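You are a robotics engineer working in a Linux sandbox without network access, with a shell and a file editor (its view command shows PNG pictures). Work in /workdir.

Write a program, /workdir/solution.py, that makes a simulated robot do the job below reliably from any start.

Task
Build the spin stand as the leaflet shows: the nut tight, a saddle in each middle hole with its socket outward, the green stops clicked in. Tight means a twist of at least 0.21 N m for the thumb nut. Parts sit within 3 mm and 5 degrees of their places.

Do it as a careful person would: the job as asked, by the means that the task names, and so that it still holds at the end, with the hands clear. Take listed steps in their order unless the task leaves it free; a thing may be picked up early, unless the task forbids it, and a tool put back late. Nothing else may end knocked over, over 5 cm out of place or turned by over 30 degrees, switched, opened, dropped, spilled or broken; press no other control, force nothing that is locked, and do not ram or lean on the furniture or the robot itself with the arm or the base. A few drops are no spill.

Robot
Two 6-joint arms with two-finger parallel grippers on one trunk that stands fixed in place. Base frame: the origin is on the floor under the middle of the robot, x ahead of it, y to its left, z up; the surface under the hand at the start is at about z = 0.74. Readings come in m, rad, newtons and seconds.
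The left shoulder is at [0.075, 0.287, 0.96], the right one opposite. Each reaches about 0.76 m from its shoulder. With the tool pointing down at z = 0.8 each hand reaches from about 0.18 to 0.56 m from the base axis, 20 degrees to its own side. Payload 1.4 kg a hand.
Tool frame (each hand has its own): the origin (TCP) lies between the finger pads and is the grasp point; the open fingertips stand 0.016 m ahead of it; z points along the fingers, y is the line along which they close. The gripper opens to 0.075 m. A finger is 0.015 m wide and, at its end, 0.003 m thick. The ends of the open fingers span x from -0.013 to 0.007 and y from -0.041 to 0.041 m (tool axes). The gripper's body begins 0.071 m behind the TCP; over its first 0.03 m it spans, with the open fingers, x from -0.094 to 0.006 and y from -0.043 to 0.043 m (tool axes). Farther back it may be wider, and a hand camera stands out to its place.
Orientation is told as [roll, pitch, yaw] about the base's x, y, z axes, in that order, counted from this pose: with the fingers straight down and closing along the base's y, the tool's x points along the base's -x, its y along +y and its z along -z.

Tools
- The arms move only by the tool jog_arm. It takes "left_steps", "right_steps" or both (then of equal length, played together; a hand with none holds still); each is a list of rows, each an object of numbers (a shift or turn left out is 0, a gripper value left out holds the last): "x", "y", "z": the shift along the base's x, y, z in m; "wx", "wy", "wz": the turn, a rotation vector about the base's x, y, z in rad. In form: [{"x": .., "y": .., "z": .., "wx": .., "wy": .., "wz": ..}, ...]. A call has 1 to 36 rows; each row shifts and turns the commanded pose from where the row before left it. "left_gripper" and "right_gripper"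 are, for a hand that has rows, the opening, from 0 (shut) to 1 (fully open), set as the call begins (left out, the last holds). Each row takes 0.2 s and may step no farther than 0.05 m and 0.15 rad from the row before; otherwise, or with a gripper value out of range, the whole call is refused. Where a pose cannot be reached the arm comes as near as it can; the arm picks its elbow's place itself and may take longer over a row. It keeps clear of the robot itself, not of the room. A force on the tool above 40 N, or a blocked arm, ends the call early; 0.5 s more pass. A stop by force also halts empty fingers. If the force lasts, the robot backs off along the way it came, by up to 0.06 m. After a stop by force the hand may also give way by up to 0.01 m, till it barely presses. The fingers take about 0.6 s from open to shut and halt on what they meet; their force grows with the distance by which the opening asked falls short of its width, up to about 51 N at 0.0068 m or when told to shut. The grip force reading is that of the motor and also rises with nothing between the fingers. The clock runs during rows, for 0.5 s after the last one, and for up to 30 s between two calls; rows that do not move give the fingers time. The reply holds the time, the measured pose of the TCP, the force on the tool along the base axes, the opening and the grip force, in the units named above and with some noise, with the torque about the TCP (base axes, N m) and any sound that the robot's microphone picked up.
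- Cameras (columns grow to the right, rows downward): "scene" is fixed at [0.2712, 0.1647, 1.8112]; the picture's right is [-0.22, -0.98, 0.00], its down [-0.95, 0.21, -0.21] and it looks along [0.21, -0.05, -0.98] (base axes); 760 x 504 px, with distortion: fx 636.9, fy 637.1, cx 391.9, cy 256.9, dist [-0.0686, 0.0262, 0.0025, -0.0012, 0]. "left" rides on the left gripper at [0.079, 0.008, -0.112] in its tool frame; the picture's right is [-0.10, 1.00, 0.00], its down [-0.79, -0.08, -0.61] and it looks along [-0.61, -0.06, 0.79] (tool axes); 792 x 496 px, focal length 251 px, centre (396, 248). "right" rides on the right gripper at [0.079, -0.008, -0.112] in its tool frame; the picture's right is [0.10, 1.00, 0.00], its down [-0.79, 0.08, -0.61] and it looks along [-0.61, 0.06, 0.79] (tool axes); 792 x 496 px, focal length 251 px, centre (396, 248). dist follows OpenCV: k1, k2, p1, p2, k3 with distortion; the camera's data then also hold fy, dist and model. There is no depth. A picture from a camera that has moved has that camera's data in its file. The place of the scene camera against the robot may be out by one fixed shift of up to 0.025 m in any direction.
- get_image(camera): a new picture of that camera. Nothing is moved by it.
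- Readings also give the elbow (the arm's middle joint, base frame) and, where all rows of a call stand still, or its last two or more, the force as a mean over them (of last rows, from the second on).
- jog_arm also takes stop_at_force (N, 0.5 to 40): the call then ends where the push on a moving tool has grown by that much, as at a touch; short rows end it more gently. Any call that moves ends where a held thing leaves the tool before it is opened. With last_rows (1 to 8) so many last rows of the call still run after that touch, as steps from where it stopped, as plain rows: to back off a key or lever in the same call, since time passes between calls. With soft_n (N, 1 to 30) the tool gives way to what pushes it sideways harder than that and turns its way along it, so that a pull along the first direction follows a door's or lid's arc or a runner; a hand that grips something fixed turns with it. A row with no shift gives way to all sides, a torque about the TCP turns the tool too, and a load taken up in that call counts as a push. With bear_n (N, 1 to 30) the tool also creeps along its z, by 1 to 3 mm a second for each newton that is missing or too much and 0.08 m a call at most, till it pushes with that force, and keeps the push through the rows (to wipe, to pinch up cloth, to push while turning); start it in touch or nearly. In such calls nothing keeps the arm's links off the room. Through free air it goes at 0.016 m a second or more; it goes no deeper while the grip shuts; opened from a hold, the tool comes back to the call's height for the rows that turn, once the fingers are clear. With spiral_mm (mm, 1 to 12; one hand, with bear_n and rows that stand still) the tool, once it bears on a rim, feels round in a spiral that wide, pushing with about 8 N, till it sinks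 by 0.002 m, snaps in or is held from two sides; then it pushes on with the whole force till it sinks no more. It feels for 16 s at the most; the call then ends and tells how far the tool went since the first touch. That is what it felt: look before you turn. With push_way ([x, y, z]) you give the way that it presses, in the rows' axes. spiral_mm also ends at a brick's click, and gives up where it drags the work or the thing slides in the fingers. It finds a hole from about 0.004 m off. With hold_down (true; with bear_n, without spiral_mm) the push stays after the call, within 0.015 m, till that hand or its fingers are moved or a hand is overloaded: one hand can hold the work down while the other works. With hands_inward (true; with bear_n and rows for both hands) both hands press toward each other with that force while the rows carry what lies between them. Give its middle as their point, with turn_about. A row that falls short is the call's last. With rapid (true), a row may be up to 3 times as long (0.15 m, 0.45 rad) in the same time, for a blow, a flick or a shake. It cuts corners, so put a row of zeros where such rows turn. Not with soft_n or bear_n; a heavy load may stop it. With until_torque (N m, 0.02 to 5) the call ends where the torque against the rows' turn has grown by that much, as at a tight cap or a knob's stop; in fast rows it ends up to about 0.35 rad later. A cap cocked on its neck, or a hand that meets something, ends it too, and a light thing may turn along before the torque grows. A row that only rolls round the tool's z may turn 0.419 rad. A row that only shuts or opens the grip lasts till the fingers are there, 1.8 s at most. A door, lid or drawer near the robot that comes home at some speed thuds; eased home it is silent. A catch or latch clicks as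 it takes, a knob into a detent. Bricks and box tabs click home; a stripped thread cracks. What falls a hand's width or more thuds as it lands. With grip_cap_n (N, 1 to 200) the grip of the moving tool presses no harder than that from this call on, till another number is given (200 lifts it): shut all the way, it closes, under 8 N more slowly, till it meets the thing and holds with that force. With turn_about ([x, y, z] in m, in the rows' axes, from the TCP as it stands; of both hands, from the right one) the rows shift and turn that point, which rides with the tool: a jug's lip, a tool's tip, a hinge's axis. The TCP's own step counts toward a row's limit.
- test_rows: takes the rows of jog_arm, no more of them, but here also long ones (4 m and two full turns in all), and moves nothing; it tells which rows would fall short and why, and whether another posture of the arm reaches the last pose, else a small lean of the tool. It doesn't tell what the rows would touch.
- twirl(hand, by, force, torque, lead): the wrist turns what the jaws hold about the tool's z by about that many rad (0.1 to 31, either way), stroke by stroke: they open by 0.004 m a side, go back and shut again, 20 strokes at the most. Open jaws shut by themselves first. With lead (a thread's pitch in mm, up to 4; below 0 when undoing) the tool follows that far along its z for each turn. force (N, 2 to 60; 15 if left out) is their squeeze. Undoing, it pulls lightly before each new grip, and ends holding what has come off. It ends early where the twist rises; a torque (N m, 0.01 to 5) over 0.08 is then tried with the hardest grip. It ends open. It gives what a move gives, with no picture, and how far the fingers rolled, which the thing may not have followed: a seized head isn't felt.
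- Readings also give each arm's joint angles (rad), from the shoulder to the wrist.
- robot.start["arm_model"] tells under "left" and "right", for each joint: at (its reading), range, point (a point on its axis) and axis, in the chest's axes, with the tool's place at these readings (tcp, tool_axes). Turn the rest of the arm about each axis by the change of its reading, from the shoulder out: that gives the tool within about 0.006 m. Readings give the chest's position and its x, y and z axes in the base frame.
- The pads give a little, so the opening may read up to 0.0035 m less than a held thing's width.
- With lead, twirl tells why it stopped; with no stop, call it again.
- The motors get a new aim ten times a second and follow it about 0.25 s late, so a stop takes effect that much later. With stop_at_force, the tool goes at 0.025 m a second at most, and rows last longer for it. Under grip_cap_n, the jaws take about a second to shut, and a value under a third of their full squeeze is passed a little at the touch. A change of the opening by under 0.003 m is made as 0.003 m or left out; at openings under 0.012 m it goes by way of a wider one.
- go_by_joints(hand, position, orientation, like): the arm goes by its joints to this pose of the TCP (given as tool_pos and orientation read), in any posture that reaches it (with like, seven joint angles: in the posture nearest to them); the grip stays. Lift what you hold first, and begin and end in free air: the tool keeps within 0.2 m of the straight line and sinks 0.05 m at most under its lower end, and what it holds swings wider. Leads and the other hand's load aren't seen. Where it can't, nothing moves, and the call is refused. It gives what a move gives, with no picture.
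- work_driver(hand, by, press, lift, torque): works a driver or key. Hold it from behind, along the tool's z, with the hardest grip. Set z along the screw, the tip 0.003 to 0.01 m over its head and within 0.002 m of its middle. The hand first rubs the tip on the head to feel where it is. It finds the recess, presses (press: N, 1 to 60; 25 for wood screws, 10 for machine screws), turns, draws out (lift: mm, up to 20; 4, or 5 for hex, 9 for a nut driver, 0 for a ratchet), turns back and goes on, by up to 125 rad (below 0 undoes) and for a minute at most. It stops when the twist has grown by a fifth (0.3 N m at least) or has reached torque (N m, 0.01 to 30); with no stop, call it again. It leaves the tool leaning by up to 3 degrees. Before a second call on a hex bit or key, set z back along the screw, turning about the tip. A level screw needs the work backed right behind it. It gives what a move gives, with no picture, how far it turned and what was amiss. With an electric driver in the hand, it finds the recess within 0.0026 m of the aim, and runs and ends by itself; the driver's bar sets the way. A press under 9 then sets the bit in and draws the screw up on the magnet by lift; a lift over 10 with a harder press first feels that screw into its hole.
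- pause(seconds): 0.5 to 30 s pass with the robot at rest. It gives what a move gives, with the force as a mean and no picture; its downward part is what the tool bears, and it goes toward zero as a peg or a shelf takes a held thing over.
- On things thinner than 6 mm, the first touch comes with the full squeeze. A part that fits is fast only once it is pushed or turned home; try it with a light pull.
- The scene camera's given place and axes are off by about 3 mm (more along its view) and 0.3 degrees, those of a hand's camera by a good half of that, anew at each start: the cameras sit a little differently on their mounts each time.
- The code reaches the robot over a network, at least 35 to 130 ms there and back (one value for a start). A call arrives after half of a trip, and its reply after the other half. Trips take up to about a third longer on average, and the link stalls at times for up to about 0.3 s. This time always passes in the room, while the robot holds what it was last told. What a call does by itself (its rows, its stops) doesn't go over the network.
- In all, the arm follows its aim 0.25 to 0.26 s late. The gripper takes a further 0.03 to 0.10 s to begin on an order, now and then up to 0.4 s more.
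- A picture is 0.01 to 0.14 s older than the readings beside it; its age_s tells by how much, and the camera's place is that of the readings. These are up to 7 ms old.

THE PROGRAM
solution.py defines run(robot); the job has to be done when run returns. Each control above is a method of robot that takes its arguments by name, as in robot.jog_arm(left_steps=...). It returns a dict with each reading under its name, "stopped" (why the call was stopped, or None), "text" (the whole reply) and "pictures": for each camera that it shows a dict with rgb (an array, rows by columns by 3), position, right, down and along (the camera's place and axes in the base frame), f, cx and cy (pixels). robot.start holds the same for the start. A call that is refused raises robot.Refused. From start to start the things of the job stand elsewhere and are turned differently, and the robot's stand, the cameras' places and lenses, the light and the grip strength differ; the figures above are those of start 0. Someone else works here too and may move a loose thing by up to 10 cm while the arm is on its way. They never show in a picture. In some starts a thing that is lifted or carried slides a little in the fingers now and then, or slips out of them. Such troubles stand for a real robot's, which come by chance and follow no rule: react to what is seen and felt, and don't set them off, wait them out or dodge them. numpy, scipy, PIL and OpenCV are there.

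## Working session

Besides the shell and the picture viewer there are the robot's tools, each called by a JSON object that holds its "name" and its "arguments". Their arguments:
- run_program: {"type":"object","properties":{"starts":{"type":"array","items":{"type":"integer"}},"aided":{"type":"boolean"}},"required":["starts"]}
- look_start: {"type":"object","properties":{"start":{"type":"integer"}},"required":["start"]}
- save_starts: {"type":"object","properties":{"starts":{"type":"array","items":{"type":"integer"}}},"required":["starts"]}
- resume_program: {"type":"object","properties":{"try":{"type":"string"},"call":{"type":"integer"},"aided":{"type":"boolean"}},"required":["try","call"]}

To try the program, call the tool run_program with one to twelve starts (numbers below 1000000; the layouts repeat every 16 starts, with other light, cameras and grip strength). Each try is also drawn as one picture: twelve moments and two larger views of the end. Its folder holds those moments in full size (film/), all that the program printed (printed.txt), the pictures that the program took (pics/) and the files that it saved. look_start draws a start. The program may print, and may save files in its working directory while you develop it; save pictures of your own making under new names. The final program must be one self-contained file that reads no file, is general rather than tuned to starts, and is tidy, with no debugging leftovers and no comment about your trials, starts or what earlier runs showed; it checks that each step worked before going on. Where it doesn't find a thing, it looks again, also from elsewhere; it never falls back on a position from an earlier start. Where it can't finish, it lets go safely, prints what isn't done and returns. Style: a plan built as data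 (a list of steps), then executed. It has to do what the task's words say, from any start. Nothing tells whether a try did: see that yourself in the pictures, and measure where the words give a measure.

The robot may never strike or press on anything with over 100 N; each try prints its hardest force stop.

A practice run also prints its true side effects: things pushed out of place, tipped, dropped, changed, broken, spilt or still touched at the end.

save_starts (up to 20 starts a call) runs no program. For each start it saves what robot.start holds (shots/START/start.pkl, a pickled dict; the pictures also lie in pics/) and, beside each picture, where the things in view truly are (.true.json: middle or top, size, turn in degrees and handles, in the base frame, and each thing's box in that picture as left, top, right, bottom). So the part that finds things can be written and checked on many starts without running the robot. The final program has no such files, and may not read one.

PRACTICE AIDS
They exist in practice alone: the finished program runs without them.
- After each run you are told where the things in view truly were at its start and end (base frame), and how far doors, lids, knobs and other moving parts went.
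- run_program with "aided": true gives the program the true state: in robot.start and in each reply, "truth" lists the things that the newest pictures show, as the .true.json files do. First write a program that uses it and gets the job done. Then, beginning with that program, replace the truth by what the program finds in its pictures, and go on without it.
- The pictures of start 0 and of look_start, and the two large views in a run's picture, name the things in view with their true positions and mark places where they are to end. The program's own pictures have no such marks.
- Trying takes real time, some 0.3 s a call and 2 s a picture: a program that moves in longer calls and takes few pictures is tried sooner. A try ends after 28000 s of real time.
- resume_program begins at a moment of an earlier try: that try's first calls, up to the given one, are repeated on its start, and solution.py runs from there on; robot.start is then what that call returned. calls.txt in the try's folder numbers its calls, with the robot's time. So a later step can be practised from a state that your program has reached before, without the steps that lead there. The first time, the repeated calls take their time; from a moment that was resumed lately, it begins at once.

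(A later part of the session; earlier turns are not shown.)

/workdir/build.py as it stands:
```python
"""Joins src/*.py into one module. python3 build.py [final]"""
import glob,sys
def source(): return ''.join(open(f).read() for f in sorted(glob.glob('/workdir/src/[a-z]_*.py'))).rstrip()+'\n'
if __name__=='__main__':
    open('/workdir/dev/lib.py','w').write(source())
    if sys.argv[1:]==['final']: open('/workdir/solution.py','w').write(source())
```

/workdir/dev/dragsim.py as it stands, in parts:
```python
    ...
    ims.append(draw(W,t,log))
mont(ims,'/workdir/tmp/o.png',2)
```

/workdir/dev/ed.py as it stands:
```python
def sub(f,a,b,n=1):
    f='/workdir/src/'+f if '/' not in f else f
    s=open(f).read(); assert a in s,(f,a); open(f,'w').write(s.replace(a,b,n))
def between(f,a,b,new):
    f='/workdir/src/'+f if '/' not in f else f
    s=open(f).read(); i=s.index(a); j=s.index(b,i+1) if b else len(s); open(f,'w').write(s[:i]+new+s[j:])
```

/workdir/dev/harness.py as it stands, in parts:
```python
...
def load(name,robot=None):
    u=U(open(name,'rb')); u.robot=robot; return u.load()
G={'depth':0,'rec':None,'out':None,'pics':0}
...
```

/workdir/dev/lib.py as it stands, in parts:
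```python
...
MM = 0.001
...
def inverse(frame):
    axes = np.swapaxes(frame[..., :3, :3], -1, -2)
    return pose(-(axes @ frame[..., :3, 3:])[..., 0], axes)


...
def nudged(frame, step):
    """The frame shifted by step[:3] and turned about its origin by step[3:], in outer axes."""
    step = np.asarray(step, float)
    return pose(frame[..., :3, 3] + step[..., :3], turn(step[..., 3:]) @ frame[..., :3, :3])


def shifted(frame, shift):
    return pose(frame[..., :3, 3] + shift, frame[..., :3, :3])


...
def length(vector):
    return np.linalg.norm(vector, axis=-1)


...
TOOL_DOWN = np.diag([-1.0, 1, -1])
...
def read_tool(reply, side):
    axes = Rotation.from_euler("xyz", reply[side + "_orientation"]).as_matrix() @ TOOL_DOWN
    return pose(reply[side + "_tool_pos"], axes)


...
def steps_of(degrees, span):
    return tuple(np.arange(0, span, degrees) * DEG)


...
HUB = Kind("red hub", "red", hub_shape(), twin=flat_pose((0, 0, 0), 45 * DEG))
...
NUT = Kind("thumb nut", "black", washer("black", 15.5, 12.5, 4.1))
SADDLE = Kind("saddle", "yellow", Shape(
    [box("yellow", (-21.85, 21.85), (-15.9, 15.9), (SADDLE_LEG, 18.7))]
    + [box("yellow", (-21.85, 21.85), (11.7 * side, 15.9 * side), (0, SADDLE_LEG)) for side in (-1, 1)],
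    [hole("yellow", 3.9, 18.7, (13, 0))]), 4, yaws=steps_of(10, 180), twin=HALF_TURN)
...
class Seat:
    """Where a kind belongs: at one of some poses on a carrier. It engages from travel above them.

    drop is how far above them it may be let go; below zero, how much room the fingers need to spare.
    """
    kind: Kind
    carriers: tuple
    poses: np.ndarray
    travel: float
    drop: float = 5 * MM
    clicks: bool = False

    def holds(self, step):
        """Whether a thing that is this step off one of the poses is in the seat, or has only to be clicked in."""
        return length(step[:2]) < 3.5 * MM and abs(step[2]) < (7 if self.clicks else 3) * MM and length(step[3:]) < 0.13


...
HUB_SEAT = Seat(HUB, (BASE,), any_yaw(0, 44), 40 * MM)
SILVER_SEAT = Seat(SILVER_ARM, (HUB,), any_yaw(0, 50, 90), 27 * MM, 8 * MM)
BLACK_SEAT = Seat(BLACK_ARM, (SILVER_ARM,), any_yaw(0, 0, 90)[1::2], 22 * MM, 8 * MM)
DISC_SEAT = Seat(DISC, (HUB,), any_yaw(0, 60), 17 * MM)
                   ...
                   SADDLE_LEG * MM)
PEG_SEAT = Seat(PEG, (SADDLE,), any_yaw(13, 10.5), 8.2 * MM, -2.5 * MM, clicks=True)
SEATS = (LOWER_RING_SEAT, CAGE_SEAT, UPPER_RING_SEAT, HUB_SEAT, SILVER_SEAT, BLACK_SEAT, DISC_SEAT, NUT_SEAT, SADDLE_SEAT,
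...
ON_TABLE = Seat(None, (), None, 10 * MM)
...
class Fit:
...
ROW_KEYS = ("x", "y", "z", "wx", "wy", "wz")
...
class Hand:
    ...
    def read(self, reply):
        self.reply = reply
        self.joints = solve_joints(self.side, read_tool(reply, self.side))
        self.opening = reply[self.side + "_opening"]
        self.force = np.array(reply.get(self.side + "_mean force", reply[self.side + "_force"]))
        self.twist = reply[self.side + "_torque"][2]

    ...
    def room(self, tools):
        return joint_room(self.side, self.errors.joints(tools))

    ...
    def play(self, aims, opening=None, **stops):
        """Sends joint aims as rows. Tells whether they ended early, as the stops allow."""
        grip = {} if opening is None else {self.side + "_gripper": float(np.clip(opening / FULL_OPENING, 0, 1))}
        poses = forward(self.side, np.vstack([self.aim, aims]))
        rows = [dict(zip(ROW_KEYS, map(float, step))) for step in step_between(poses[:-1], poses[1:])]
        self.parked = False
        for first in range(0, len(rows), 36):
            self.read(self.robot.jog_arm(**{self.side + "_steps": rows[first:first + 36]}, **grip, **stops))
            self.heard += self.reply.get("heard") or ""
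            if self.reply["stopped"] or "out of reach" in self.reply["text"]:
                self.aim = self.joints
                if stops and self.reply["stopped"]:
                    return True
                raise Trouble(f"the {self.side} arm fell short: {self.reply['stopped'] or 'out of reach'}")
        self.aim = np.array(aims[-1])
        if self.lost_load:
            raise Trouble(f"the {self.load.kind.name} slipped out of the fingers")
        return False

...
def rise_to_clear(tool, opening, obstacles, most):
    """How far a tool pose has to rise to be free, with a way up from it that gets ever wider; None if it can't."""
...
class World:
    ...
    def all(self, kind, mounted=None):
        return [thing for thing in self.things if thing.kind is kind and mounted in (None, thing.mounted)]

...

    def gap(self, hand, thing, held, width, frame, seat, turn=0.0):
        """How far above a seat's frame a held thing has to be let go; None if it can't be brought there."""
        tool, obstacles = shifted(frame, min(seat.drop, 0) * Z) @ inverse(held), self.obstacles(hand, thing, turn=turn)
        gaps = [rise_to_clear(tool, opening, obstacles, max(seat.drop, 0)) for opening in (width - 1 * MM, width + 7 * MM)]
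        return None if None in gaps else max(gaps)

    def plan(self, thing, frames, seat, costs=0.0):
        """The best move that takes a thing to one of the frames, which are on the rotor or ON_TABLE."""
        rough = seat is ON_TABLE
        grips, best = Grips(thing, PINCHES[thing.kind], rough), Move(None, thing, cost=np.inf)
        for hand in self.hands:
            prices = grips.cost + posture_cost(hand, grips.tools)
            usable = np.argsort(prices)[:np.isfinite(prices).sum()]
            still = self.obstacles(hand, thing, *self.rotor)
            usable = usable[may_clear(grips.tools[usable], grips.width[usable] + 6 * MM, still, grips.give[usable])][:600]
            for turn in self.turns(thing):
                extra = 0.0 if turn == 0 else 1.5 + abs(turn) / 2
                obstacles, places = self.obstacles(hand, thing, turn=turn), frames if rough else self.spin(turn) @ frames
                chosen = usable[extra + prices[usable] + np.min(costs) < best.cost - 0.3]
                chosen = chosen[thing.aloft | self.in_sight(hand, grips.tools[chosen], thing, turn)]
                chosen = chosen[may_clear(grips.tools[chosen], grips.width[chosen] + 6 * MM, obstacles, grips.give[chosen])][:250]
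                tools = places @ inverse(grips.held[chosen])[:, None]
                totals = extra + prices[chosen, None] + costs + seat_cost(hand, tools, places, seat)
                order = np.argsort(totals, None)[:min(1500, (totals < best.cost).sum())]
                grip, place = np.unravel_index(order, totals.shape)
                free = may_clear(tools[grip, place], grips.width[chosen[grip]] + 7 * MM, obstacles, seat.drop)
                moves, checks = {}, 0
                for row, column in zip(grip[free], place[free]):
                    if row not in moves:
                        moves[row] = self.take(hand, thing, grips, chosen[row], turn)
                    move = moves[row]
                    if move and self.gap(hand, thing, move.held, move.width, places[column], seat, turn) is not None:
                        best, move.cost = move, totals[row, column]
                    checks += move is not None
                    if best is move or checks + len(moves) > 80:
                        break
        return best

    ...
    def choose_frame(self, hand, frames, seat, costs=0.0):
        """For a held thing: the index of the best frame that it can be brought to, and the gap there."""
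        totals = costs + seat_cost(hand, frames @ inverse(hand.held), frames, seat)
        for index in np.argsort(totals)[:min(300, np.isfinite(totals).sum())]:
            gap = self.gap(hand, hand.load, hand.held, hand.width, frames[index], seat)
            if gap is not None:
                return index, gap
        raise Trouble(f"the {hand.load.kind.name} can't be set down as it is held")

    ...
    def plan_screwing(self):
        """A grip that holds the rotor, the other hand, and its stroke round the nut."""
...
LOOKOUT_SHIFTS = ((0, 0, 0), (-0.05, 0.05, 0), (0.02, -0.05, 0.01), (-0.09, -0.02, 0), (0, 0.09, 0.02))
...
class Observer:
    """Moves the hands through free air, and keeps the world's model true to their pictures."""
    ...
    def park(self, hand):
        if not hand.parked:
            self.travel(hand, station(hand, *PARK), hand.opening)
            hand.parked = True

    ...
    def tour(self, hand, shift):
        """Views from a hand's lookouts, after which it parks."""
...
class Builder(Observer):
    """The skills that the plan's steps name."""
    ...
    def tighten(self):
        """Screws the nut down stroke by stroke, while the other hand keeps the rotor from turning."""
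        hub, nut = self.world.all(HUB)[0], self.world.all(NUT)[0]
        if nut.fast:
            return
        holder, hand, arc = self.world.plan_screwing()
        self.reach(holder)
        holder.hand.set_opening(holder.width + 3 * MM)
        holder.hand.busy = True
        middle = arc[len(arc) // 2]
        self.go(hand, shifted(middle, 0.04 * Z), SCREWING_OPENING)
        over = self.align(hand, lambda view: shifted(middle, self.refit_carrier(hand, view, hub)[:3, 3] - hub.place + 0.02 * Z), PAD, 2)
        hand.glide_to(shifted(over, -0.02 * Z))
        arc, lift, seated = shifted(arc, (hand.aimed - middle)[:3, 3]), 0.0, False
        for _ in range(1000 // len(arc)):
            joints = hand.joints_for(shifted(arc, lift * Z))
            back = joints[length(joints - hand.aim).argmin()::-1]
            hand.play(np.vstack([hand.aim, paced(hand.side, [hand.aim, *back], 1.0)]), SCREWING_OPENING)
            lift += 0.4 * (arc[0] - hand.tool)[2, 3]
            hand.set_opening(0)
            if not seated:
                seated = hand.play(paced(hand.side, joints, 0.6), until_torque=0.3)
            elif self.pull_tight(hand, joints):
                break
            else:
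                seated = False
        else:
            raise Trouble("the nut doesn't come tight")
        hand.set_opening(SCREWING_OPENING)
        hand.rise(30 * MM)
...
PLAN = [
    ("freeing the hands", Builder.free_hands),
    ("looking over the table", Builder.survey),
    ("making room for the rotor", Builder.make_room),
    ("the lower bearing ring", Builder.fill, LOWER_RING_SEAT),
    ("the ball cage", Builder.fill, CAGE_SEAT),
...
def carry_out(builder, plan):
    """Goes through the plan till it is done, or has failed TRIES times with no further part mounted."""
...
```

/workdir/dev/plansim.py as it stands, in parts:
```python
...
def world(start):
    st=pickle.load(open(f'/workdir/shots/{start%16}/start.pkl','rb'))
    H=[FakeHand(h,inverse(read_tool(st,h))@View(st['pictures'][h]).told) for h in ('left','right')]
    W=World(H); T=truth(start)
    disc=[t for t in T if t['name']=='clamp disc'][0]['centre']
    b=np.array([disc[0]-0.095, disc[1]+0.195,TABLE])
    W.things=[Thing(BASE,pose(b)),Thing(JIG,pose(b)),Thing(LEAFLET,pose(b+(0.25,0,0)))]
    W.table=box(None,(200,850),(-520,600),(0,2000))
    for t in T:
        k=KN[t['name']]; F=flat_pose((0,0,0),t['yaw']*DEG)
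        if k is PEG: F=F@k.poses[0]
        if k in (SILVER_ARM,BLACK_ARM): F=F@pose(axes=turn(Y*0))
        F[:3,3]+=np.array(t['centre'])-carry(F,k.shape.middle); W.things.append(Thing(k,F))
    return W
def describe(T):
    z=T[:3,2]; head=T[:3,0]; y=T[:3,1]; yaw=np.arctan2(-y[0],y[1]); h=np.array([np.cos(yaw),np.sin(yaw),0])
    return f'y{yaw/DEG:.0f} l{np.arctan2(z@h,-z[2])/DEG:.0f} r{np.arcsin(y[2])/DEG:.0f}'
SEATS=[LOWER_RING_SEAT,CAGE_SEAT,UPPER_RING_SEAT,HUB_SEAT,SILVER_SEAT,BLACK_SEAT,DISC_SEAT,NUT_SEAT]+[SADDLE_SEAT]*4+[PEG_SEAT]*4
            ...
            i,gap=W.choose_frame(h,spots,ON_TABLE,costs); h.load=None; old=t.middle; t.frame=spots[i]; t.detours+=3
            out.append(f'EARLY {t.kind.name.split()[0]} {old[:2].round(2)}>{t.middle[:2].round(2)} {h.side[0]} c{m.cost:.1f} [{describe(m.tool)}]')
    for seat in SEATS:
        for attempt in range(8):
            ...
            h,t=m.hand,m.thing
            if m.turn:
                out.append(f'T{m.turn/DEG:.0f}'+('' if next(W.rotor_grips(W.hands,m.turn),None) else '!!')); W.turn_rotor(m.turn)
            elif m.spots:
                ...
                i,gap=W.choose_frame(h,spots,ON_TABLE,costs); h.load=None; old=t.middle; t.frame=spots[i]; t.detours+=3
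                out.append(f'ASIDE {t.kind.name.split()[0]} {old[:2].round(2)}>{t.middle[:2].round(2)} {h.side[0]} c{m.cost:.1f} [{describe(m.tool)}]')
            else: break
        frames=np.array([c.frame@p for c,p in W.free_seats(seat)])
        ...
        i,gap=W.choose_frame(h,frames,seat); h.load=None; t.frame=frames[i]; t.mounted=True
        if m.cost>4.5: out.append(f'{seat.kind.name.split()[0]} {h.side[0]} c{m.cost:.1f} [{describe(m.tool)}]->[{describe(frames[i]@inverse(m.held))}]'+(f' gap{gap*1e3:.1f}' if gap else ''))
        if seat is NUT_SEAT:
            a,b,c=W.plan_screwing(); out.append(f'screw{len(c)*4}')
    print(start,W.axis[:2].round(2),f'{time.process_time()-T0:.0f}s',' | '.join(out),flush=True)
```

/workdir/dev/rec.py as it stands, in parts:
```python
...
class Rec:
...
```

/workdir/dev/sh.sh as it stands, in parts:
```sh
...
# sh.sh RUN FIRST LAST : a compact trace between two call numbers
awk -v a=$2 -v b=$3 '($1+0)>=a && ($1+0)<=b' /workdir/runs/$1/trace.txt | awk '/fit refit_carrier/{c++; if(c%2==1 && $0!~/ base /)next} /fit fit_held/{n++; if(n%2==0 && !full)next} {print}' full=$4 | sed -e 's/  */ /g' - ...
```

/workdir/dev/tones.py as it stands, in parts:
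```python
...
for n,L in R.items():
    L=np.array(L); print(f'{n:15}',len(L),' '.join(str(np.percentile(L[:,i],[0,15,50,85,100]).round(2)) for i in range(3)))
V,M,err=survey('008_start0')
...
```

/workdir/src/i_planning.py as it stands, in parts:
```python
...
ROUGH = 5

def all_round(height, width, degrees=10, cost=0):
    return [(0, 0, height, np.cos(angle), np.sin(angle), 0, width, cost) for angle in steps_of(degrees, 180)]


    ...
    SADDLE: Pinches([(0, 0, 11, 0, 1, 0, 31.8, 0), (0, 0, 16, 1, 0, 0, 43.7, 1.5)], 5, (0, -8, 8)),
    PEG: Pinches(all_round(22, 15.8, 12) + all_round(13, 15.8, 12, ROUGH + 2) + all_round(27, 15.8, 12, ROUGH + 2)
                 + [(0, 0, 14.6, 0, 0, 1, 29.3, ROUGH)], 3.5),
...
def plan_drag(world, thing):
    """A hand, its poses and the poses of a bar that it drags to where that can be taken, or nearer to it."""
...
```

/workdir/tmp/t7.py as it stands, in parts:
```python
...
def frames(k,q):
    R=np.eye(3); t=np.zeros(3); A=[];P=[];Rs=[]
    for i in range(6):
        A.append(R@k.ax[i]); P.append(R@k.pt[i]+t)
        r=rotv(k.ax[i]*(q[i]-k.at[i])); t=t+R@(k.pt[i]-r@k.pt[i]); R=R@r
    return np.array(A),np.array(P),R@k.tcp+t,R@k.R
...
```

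```bash
cd /workdir; cat > /tmp/e4.py <<'E'
import sys; sys.path.insert(0,'/workdir/dev')
from ed import *
sub('i_planning.py','''all_round(22, 15.8, 12) + all_round(13, 15.8, 12, ROUGH + 2) + all_round(27, 15.8, 12, ROUGH + 2)''',
 '''all_round(22, 15.8) + all_round(13, 15.8, ROUGH + 2) + all_round(27, 15.8, ROUGH + 2)''')
sub('i_planning.py','''def all_round(height, width, degrees=10, cost=0):''','def all_round(height, width, cost=0):')
sub('i_planning.py','steps_of(degrees, 180)]','steps_of(10, 180)]')
F='/workdir/dev/plansim.py'
sub(F,'''            if m.turn:
''','''            if h is None:
                try: t.frame=plan_drag(W,t)[2][-1]; out.append('DRAG')
                except Exception: m=None; break
            elif m.turn:
''')
between(F,"                out.append(f'ASIDE","            else: break",'''                out.append(f'A:{t.kind.name[:3]}{m.cost:.1f}')
''')
between(F,"            out.append(f'EARLY","    for seat in SEATS",'''            out.append(f'E:{t.kind.name[:3]}{m.cost:.1f}')
''')
between(F,"        if m.cost>4.5","        if seat is NUT",'''        T=frames[i]@inverse(m.held)
        out.append(f'{seat.kind.name[:3]}{m.cost:.1f}'+(f'[{describe(m.tool)}>{describe(T)} rm{h.room(m.tool):.2f},{h.room(T):.2f}]' if m.cost>5 or seat is PEG_SEAT else '')+(f'g{gap*1e3:.0f}' if gap else ''))
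''')
sub(F,"' | '.join","' '.join")
E
python3 /tmp/e4.py; python3 build.py; cd dev; (python3 plansim.py 0 1 2 3 4 5 6 7 > /tmp/p0.txt 2>&1 &  python3 plansim.py 8 9 10 11 12 13 14 15 > /tmp/p1.txt 2>&1; wait); cat /tmp/p0.txt /tmp/p1.txt
```

```text
0 [0.46 0.06] 18s bea1.3g4 bal1.3g4 bea1.3g2 red0.1 A:sil1.9 sil0.1g7 A:bla4.9 bla0.6g8 cla1.6g5 thu1.0 screw136 sad0.1 sad1.6g1 T30 sad0.1 T120 sad0.1 gre1.1[y-26 l40 r0>y-80 l-50 r-0 rm0.46,0.39] gre1.5[y-98 l40 r10>y80 l-50 r0 rm0.23,0.46] A:gre2.8 gre1.2[y-60 l48 r0>y70 l-42 r-0 rm0.36,0.48] A:gre2.3 gre2.2[y-100 l40 r0>y90 l-50 r-0 rm0.32,0.19]
1 [0.46 0.16] 12s E:gre2.3 bea0.2g3 bal1.2g4 bea0.8g2 red0.1 A:sil1.7 sil0.1g7 A:bla3.3 bla0.2g7 cla4.1g5 thu3.9 screw108 sad0.1 sad0.1 sad2.3g2 T60 sad0.6 gre1.1[y-40 l40 r0>y100 l-50 r-0 rm0.33,0.48] gre1.1[y114 l40 r0>y-70 l-50 r-0 rm0.36,0.33] T30 gre1.7[y28 l48 r0>y-60 l-42 r0 rm0.17,0.27] A:gre4.8 gre1.1[y-120 l40 r0>y100 l-50 r-0 rm0.42,0.31]
2 [0.46 0.16] 15s E:gre3.2 E:gre3.3 bea0.2g3 bal1.3g4 bea0.8g2 red0.1 A:sil1.4 sil0.1g7 A:bla4.6 bla0.6g8 cla3.7g5 thu0.1 screw116 sad0.1 sad0.8 sad0.9 sad1.5 gre1.1[y-60 l40 r0>y110 l-50 r-0 rm0.31,0.36] gre1.1[y2 l40 r0>y100 l-50 r0 rm0.42,0.32] gre1.1[y-2 l40 r0>y-140 l-50 r-0 rm0.36,0.33] gre1.1[y100 l40 r0>y-60 l-50 r0 rm0.31,0.34]
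3 [0.46 0.06] 44s bea1.3g4 bal1.3g4 bea1.3g2 red0.3 A:sil2.0 sil0.5g8 bla2.3g8 cla1.6g4 thu2.6 screw160 sad0.2 sad1.9 T-30 sad0.1 T90 sad0.9 gre1.1[y-84 l40 r0>y70 l-50 r0 rm0.43,0.52] T30 gre1.2[y-16 l44 r0>y80 l-46 r0 rm0.36,0.41] T30 gre1.8[y-110 l40 r10>y90 l-50 r0 rm0.26,0.24] A:gre2.6 T-60 gre1.4[y80 l40 r-10>y-150 l-50 r-0 rm0.43,0.28]
4 [0.46 0.11] 17s E:gre2.3 bea0.5g4 bal2.0g5 bea1.5g2 red0.1 A:sil1.8 sil0.2g8 A:bla3.7 bla0.6g8 cla2.7g5 thu0.1 screw160 sad0.1 sad0.3 sad1.7 T-60 sad0.5 gre1.1[y86 l40 r0>y-60 l-50 r-0 rm0.43,0.38] gre1.1[y-40 l40 r0>y80 l-50 r-0 rm0.36,0.49] T-30 gre1.2[y-9 l40 r0>y-80 l-50 r-0 rm0.45,0.27] T-90 gre2.6[y-92 l40 r0>y-80 l-50 r0 rm0.06,0.27]
5 [0.51 0.11] 28s bea1.5g4 bal3.4g5 bea2.9g2 red0.4 A:sil3.5 sil0.8g8 DRAG A:bla4.0 bla0.8g8 cla4.1g5 thu0.4 screw96 sad0.5 sad1.9 sad2.8 T-150 sad1.8g2 gre1.1[y-29 l40 r0>y-70 l-50 r-0 rm0.55,0.36] T30 gre1.4[y-53 l40 r10>y100 l-50 r0 rm0.50,0.41] A:gre2.3 gre2.4[y80 l44 r0>y170 l-46 r-0 rm0.31,0.17] A:gre3.1 T90 gre1.1[y-60 l40 r0>y100 l-50 r-0 rm0.36,0.41]
6 [0.46 0.11] 17s E:gre11.3 bea0.5g4 bal2.0g5 bea1.5g2 red0.1 A:sil1.3 sil0.1g7 A:bla4.8 bla0.3g8 cla2.7g5 thu0.1 screw160 sad0.1 sad0.7 T60 sad0.1 T90 sad1.1 gre1.1[y100 l40 r0>y-60 l-50 r0 rm0.32,0.38] gre1.7[y3 l44 r-10>y70 l-46 r0 rm0.19,0.55] T-30 gre1.2[y-13 l40 r0>y-80 l-50 r0 rm0.43,0.27] A:gre2.4 gre1.6[y-100 l40 r0>y100 l-50 r-0 rm0.47,0.22]
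7 [0.46 0.06] 29s E:gre3.4 bea1.3g4 bal1.3g4 bea1.4g2 red0.1 DRAG A:sil1.3 sil0.1g7 A:bla4.0 bla0.7g8 cla1.7g5 T30 thu0.2 screw160 sad0.1 sad0.1 sad1.9 T90 sad0.2 gre1.1[y-24 l40 r0>y-80 l-50 r-0 rm0.44,0.39] gre1.1[y100 l40 r0>y90 l-50 r0 rm0.34,0.53] gre2.2[y0 l44 r0>y-60 l-46 r-0 rm0.10,0.48] A:gre2.4 gre2.2[y-100 l40 r0>y90 l-50 r-0 rm0.32,0.19]
8 [0.46 0.01] 12s bea0.5g4 bal0.7g4 bea0.5g2 red0.4 A:sil2.6 sil0.6g8 A:bla3.6 bla1.6g8 cla0.6g5 thu0.6 screw156 sad0.5 sad1.6g1 T-60 sad0.3 T-90 sad2.3g2 gre1.1[y84 l40 r0>y-80 l-50 r-0 rm0.29,0.38] gre1.3[y7 l44 r0>y-60 l-46 r0 rm0.23,0.52] A:gre7.5 T-60 gre1.2[y60 l40 r0>y-90 l-50 r0 rm0.34,0.26] A:gre2.3 gre1.1[y-80 l40 r0>y90 l-50 r0 rm0.31,0.29]
9 [0.51 0.11] 23s bea1.5g4 bal3.6g5 bea2.9g2 red0.4 A:sil4.1 sil0.7g8 A:bla6.0 bla1.1g8 cla4.0g5 thu0.4 screw116 sad0.1 sad0.2 sad3.4g2 sad4.3 gre1.2[y54 l40 r0>y-70 l-50 r-0 rm0.25,0.36] T-60 gre1.2[y85 l44 r0>y150 l-46 r0 rm0.50,0.32] A:gre2.6 T30 gre1.1[y-140 l40 r0>y100 l-50 r0 rm0.31,0.50] A:gre3.5 T60 gre1.1[y-80 l40 r0>y100 l-50 r0 rm0.46,0.35]
10 [0.46 0.06] 43s bea1.3g4 bal1.3g4 bea1.3g2 red0.1 A:sil2.0 sil0.5g8 A:bla1.8 bla0.5g8 cla1.7g5 thu0.3 screw160 sad0.1 sad1.6g1 sad1.9 sad2.0 A:gre2.5 gre1.1[y-100 l40 r0>y-80 l-50 r-0 rm0.38,0.32] A:gre2.3 gre1.1[y80 l40 r0>y-70 l-50 r-0 rm0.36,0.30] A:gre2.3 gre1.1[y-80 l40 r0>y100 l-50 r0 rm0.31,0.32] A:gre2.4 gre1.9[y100 l40 r0>y90 l-50 r0 rm0.47,0.21]
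11 [ 0.46 -0.04] 35s bea0.2g3 bal0.3g4 bea0.2g1 red0.7 A:sil2.3 sil0.4g8 A:bla2.3 bla0.5g8 cla0.2g4 thu1.0 screw132 sad0.5 T-30 sad0.3 T60 sad0.3 T90 sad1.2 T30 gre1.1[y103 l40 r0>y-70 l-50 r-0 rm0.41,0.49] A:gre2.3 gre1.1[y60 l40 r0>y-90 l-50 r0 rm0.31,0.43] T-30 A:gre3.9 gre2.1[y60 l40 r0>y-90 l-50 r0 rm0.31,0.20] A:gre2.3 gre2.8[y-100 l44 r0>y160 l-46 r-0 rm0.33,0.15]
12 [0.51 0.01] 13s bea1.5g4 bal1.7g5 bea1.6g2 red0.8 A:sil5.7 sil1.4g8 A:bla6.4 bla1.6g8 cla1.8g5 thu1.7 screw96 sad0.2 T-30 sad0.8 sad2.8g2 T90 sad2.0g2 gre1.1[y91 l40 r0>y-90 l-50 r0 rm0.31,0.34] gre1.1[y-20 l40 r0>y140 l-50 r0 rm0.36,0.34] T30 gre1.4[y-38 l40 r0>y-140 l-50 r-0 rm0.20,0.44] A:gre2.3 T30 gre1.2[y-60 l40 r0>y90 l-50 r-0 rm0.37,0.28]
13 [0.46 0.16] 17s E:gre3.7 bea0.2g3 bal1.3g4 bea0.8g2 red0.1 DRAG A:sil8.7 sil0.2g8 A:bla4.3 bla0.1g8 cla2.6g5 thu0.1 screw160 sad0.1 sad0.1 sad0.6 T90 sad3.0g1 gre1.1[y-46 l40 r0>y90 l-50 r0 rm0.39,0.33] gre1.1[y-100 l40 r0>y110 l-50 r-0 rm0.35,0.47] gre1.3[y137 l40 r0>y-70 l-50 r-0 rm0.29,0.26] T30 A:gre10.7 gre1.1[y20 l40 r0>y100 l-50 r0 rm0.39,0.32]
14 [0.46 0.06] 23s E:sad1.8 bea1.3g4 bal1.3g4 bea1.3g2 red0.2 sil0.5g8 A:bla4.0 T-30 bla1.6g8 cla1.7g5 thu0.2 screw160 sad0.1 sad0.1 sad0.8 T90 sad0.4 gre1.1[y44 l40 r0>y-80 l-50 r0 rm0.37,0.37] gre1.2[y87 l48 r0>y-60 l-42 r0 rm0.33,0.32] T-60 gre1.8[y36 l40 r10>y-80 l-50 r-0 rm0.17,0.39] A:gre8.9 gre2.6[y-40 l40 r-10>y90 l-50 r-0 rm0.21,0.19]
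15 [0.46 0.06] 12s bea1.3g4 bal1.3g4 bea1.3g2 red0.1 A:sil2.0 sil0.4g8 A:bla5.5 bla1.4g8 cla1.6g5 thu0.2 screw112 sad0.1 sad0.7 sad2.1 T-90 sad0.7 gre1.1[y77 l40 r0>y-60 l-50 r0 rm0.43,0.47] gre2.8[y48 l40 r10>y-80 l-50 r0 rm0.08,0.25] A:gre2.3 gre1.5[y-80 l40 r10>y80 l-50 r0 rm0.24,0.53] A:gre7.1 gre1.6[y-80 l40 r0>y90 l-50 r0 rm0.24,0.24]
```

```bash
cd /workdir; for r in runs/028_start18 runs/028_start22; do awk '/=== step (9|10|11)/{on=1; print} /=== step 12/{on=0} on && /fit refit_carrier/' $r/trace.txt | awk '/===/{print;next} NR%2==0' | sed 's/  */ /g; s/fit refit_carrier//' | cut -c1-80 | head -44; done | paste - - | cut -c1-160
```

```text
 461 === step 9 the clamp disc	 478  red hub q0.66 n137 d[1.0 0.4 0.3]mm [ 0.1 0.1 -1.1]deg
 480  red hub q0.70 n158 d[0.8 0.1 0.4]mm [0.1 0.1 0.7]deg	 482  red hub q0.68 n148 d[ 0.8 -0.0 0.4]mm [ 0.1 0.0 -0.2]deg
 484  red hub q0.65 n147 d[ 0.7 -0.0 0.4]mm [ 0.1 0.1 -0.1]deg	 486  red hub q0.66 n140 d[0.8 0.1 0.4]mm [0.1 0.1 0.5]deg
 489  red hub q0.63 n149 d[0.6 0.1 0.3]mm [ 0.1 -0.0 -0.9]deg	 491  red hub q0.64 n119 d[0.9 0.5 0.2]mm [0.1 0.0 0.2]deg
 493  red hub q0.60 n120 d[0.5 0.1 0.3]mm [0.1 0.0 1.0]deg	 495  red hub q0.67 n136 d[0.6 0.1 0.3]mm [ 0.1 0.1 -1.0]deg
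 497  red hub q0.68 n131 d[ 0.6 -0.0 0.3]mm [ 0.1 0.1 -0.1]deg	 500  red hub q0.69 n145 d[0.8 0.5 0.2]mm [-0.0 -0.2 -0.8]deg
 502  red hub q0.62 n109 d[0.9 0.4 0.3]mm [0.1 0.0 0.2]deg	 504  red hub q0.61 n108 d[ 0.8 -0.1 0.4]mm [0.1 0.1 1.1]deg
 506  red hub q0.63 n124 d[ 0.6 -0.1 0.3]mm [ 0.1 0.0 -1.1]deg	 508  red hub q0.68 n128 d[0.7 0.2 0.3]mm [0.1 0.0 0.2]deg
 510  red hub q0.69 n131 d[0.7 0.1 0.3]mm [ 0.1 0.0 -0.1]deg	 514  red hub q0.56 n144 d[0.7 0.1 0.3]mm [ 0.2 -0.0 -1.4]deg
 517 === step 10 the thumb nut	 531  red hub q0.66 n120 d[ 0.1 0.4 -0.0]mm [0.1 0.1 0.0]deg
 533  red hub q0.75 n89 d[ 0.3 -0.1 0.1]mm [ 0.0 0.1 -0.0]deg	 535  red hub q0.65 n101 d[ 0.2 -0.2 0.1]mm [ 0.0 0.0 -0.1]deg
 537  red hub q0.66 n111 d[0.4 0.1 0.1]mm [ 0.0 -0.0 -0.3]deg	 539  red hub q0.66 n106 d[0.3 0.2 0.1]mm [ 0.0 -0.0 -0.2]deg
 541  red hub q0.70 n117 d[0.3 0.3 0.0]mm [ 0.0 -0.1 0.1]deg	 544 === step 11 tightening the thumb nut
 547  silver arm q0.68 n267 d[ 0.7 -1.3 0.1]mm [0.1 0.1 0.7]deg	 549  silver arm q0.85 n228 d[ 0.4 -1.3 0.2]mm [0.1 0.0 0.0]deg
 551  silver arm q0.86 n229 d[ 0.6 -1.4 0.2]mm [0.1 0.0 0.0]deg	 555  red hub q0.64 n110 d[ 0.4 -0.1 0.1]mm [0.2 0.1 0.3]deg
 557  red hub q0.57 n107 d[ 0.4 -0.0 0.2]mm [ 0.1 0.2 -0.5]deg	 559  red hub q0.63 n106 d[ 0.3 -0.0 0.2]mm [0.2 0.2 0.6]deg
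 616  silver arm q0.85 n224 d[ 1.0 -1.1 0.1]mm [ 0.1 0.1 -1.7]deg	 649 === step 9 the clamp disc
 649 === step 10 the thumb nut	 649 === step 11 tightening the thumb nut
 334 === step 9 the clamp disc	 346  red hub q0.14 n40 d[-0.0 -0.0 -0.0]mm [ 0.0 -0.0 4.0]deg
 348  red hub q0.50 n54 d[ 0.3 0.1 -0.0]mm [ 0.0 0.0 10.0]deg	 350  red hub q0.35 n38 d[ 0.3 -0.2 -0.0]mm [ 0.0 0.0 -9.4]deg
 352  red hub q0.37 n35 d[ 0.2 0.4 -0.0]mm [-0.0 0.0 8.3]deg	 354  red hub q0.29 n43 d[-0.1 0.1 -0.0]mm [-0.0 -0.0 -9.2]deg
 356  red hub q0.30 n52 d[ 0.3 0.4 -0.0]mm [-0.0 0.0 0.3]deg	 359  red hub q0.28 n86 d[ 0.2 0.4 -0.1]mm [-0.0 0.0 9.2]deg
 362 === step 10 the thumb nut	 377  red hub q0.30 n105 d[ 1.0 0.7 -0.1]mm [-0.0 0.1 -0.1]deg
 379  red hub q0.46 n110 d[ 1.4 0.4 -0.1]mm [-0.0 0.1 0.0]deg	 381  red hub q0.36 n108 d[ 1.1 0.3 -0.1]mm [0.0 0.1 0.5]deg
 383  red hub q0.48 n109 d[ 1.3 0.4 -0.1]mm [ 0.0 0.1 -0.0]deg	 385  red hub q0.44 n107 d[ 1.4 0.4 -0.1]mm [ 0.0 0.1 -0.1]deg
 388  red hub q0.50 n112 d[ 0.7 0.6 -0.1]mm [-0.0 0.1 0.0]deg	 391 === step 11 tightening the thumb nut
 394  black arm q0.80 n109 d[0.8 0.2 0.3]mm [-0.3 0.2 3.1]deg	 396  black arm q0.74 n108 d[0.6 0.2 0.3]mm [-0.3 0.1 0.3]deg
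 398  black arm q0.80 n105 d[0.7 0.2 0.4]mm [-0.3 0.2 0.0]deg	 402  red hub q0.58 n108 d[1.9 1.4 0.1]mm [ 0.1 0.1 -0.8]deg
 404  red hub q0.53 n111 d[2.0 1.2 0.0]mm [0.1 0.0 1.2]deg	 406  red hub q0.55 n112 d[2.2 1.3 0.0]mm [0.2 0.0 0.6]deg
 408  red hub q0.53 n113 d[1.8 1.4 0.1]mm [0.1 0.1 0.0]deg	 466  black arm q0.70 n122 d[ 0.8 -0.1 0.3]mm [-0.3 0.2 -3.4]deg
 670 === step 9 the clamp disc	 670 === step 10 the thumb nut
 670 === step 11 tightening the thumb nut	
```

```bash
cd /workdir; cat > /tmp/e5.py <<'E'
import sys; sys.path.insert(0,'/workdir/dev')
from ed import *
P='i_planning.py'
between(P,'    def gap(self','    def plan(self','''    def gap(self, hand, thing, held, width, frame, drop, turn=0.0):
        """How far above a frame a held thing has to be let go; None if that is more than drop."""
        tool, obstacles = shifted(frame, min(drop, 0) * Z) @ inverse(held), self.obstacles(hand, thing, turn=turn)
        gaps = [rise_to_clear(tool, opening, obstacles, max(drop, 0)) for opening in (width - 1 * MM, width + 7 * MM)]
        return None if None in gaps else max(gaps)

''')
sub(P,'''        rough = seat is ON_TABLE
''','''        rough, drop = seat is ON_TABLE, seat.drop - 1.5 * MM
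''')
sub(P,'obstacles, seat.drop)','obstacles, drop)')
sub(P,'places[column], seat, turn)','places[column], drop, turn)')
sub(P,'frames[index], seat)','frames[index], seat.drop)')
sub('f_seats.py','drop: float = 5 * MM','drop: float = 6.5 * MM')
sub('f_seats.py','27 * MM, 8 * MM','27 * MM, 9.5 * MM')
sub('f_seats.py','22 * MM, 8 * MM','22 * MM, 9.5 * MM')
sub('f_seats.py','-2.5 * MM','-1.5 * MM')
sub('f_seats.py','(7 if self.clicks','(9 if self.clicks')
K='k_builder.py'
sub(K,'''        holder, hand, arc = self.world.plan_screwing()
''','''        (holder, hand, arc), planned = self.world.plan_screwing(), hub.place
''')
sub(K,'[:3, 3] - hub.place + 0.02 * Z','[:3, 3] - planned + 0.02 * Z')
E
python3 /tmp/e5.py; python3 build.py; cat > dev/fake.py <<'E'
"""A kinematic stand-in for the robot, with perfect sight: catches errors in the flow."""
import sys,random; sys.path.insert(0,'/workdir/dev')
import harness, lib, plansim
from harness import *
from plansim import world
class Robot:
    Refused=ValueError
    def __init__(s,start):
        s.start=pickle.load(open(f'/workdir/shots/{start%16}/start.pkl','rb')); s.T={h:read_tool(s.start,h) for h in('left','right')}
        s.o={'left':.075,'right':.075}; s.width=0; s.strokes=0; s.rows=0; s.snap=False
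    def jog_arm(s,**k):
        r={'stopped':None,'text':''}
        for h in s.T:
            for row in k.get(h+'_steps',[]):
                st=np.array([row[a] for a in ROW_KEYS]); assert length(st[:3])<=0.05 and length(st[3:])<=0.15,st
                s.T[h]=nudged(s.T[h],st); s.rows+=1
            if h+'_gripper' in k: s.o[h]=k[h+'_gripper']*.075 or s.width
            r.update({h+'_tool_pos':s.T[h][:3,3],h+'_orientation':Rotation.from_matrix(s.T[h][:3,:3]@TOOL_DOWN).as_euler('xyz'),h+'_opening':s.o[h],h+'_force':[0,0,0],h+'_torque':[0,0,0.5*(s.strokes>3)]})
        if 'until_torque' in k:
            s.strokes+=1
            if s.strokes>3: r['stopped']='torque'
        if s.snap: r['heard']='snap'
        return r
    def get_image(s,**k): return {}
class V: pass
def run(start,noise):
    R=Robot(start); rec=Rec(R); G['rec']=rec; B=Builder(rec); W=world(start); rnd=random.Random(start)
    def look(s,hand):
        rec.get_image(); v=V(); v.tool=hand.tool; v.gripper=None; v.unmasked=lambda:v; v.hits=1; return v
    Observer.look=look
    def fit(views,shape,frame,doubt,others=()):
        if noise and sys._getframe(2).f_code.co_name=='<genexpr>' and shape is SADDLE.shape and sys._getframe(4).f_code.co_name=='plug_in': return Fit(frame,0.5+(frame[2,3]-.83)*20*rnd.random(),100)
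        return Fit(frame,0.8,100)
    lib.fit_shape=fit; lib.best_views=lambda v,*a:v
    def survey(s):
        for h in s.hands: s.park(h)
        for h in s.hands: s.tour(h,LOOKOUT_SHIFTS[s.surveys%5]+0.04*Z*bool(s.world.all(HUB,True)))
        s.surveys+=1
        if not s.world.things: s.world.things,s.world.table=W.things,W.table
    Observer.survey=Builder.survey=survey
    r0=ORIG['reach']
    def reach(s,m): R.width=0; r0(s,m); R.width=m.width or 0
    Builder.reach=reach
    c0=ORIG['click']
    def click(s,*a): R.snap=not noise or rnd.random()<0.5; r=c0(s,*a); R.snap=False; return r
    Builder.click=click
    t=time.process_time(); out=io.StringIO()
    def wrap(skill):
        def f(b,*a):
            try: getattr(b,skill.__name__)(*a)
            except Exception as e:
                if not isinstance(e,Trouble): print(traceback.format_exc()[-600:])
                raise
        return f
    with contextlib.redirect_stdout(out): carry_out(B,[(n,wrap(s),*a) for n,s,*a in PLAN])
    print(start,f'calls {rec.n} rows {R.rows} cpu {time.process_time()-t:.0f}',out.getvalue().replace('\n',' | ')[:900],flush=True)
os.chdir('/workdir/tmp')
ORIG={'reach':Builder.reach,'click':Builder.click}
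for a in sys.argv[1:]: run(int(a.rstrip('n')),a.endswith('n'))
E
cd dev; python3 -m pyflakes lib.py 2>&1 | head; (python3 fake.py 0n 1 2n 3 4n 5 6 7 > /tmp/p0.txt 2>&1 &  python3 fake.py 8 9n 10 11n 12n 13 14 15 > /tmp/p1.txt 2>&1; wait); cat /tmp/p0.txt /tmp/p1.txt
```

```text
python3.13: No module named pyflakes
0 calls 666 rows 3800 cpu 27 The spin stand is built. | 
1 calls 599 rows 3482 cpu 19 The spin stand is built. | 
2 calls 648 rows 3630 cpu 24 The spin stand is built. | 
3 calls 548 rows 3147 cpu 25 The spin stand is built. | 
4 calls 599 rows 3588 cpu 29 The spin stand is built. | 
5 calls 638 rows 3686 cpu 31 The spin stand is built. | 
6 calls 600 rows 3521 cpu 18 The spin stand is built. | 
7 calls 632 rows 3654 cpu 30 The spin stand is built. | 
8 calls 616 rows 3554 cpu 24 The spin stand is built. | 
9 calls 634 rows 3610 cpu 30 The spin stand is built. | 
10 calls 635 rows 3790 cpu 50 The spin stand is built. | 
11 calls 711 rows 4300 cpu 43 The spin stand is built. | 
12 calls 618 rows 3440 cpu 17 The spin stand is built. | 
13 calls 635 rows 3677 cpu 22 The spin stand is built. | 
14 calls 587 rows 3469 cpu 23 The spin stand is built. | 
15 calls 583 rows 3294 cpu 18 The spin stand is built. | 
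```

```bash
cd /workdir; ls; wc -l src/*.py; cat solution.py; cat build.py; ls dev runs | head -100
```

```text
build.py
dev
mont.py
pics
runs
shots
solution.py
src
src_028
start0
tmp
   106 src/a_geometry.py
   103 src/b_kinematics.py
   144 src/c_views.py
   181 src/d_mapping.py
   125 src/e_shapes.py
   183 src/f_parts.py
    39 src/f_seats.py
   152 src/g_fitting.py
   119 src/g_search.py
   156 src/h_hand.py
   515 src/i_planning.py
   217 src/j_eyes.py
   350 src/k_builder.py
  2390 total
import sys; sys.path.insert(0,'/workdir/dev')
from harness import *
def run(robot):
    drive(begin(robot),troubles=4)
"""Joins src/*.py into one module. python3 build.py [final]"""
import glob,sys
def source(): return ''.join(open(f).read() for f in sorted(glob.glob('/workdir/src/[a-z]_*.py'))).rstrip()+'\n'
if __name__=='__main__':
    open('/workdir/dev/lib.py','w').write(source())
    if sys.argv[1:]==['final']: open('/workdir/solution.py','w').write(source())
dev:
__pycache__
ba0.py
det.py
dragsim.py
ed.py
exp0.py
fake.py
fing.py
fing2.py
harness.py
jt.py
kin0.py
lib.py
meas.py
ov.py
plansim.py
rec.py
sh.sh
stiff.py
stub.py
tones.py
tools.py
tr.sh
v0.py

runs:
002_start2
003_start0
004_start0
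004_start1
004_start12
004_start2
005_start2
006_start2
007_start1
007_start2
008_start0
009_start8
010_start8
011_start8
012_start11
012_start8
013_start11
014_start11
015_start11
016_start11
017_start11
018_start11
019_start11
020_start11
021_start0
022_start11
023_start11
024_start11
025_start0
025_start10
025_start3
025_start4
026_start10
027_start10
028_start17
028_start18
028_start21
028_start22
028_start23
028_start29
```

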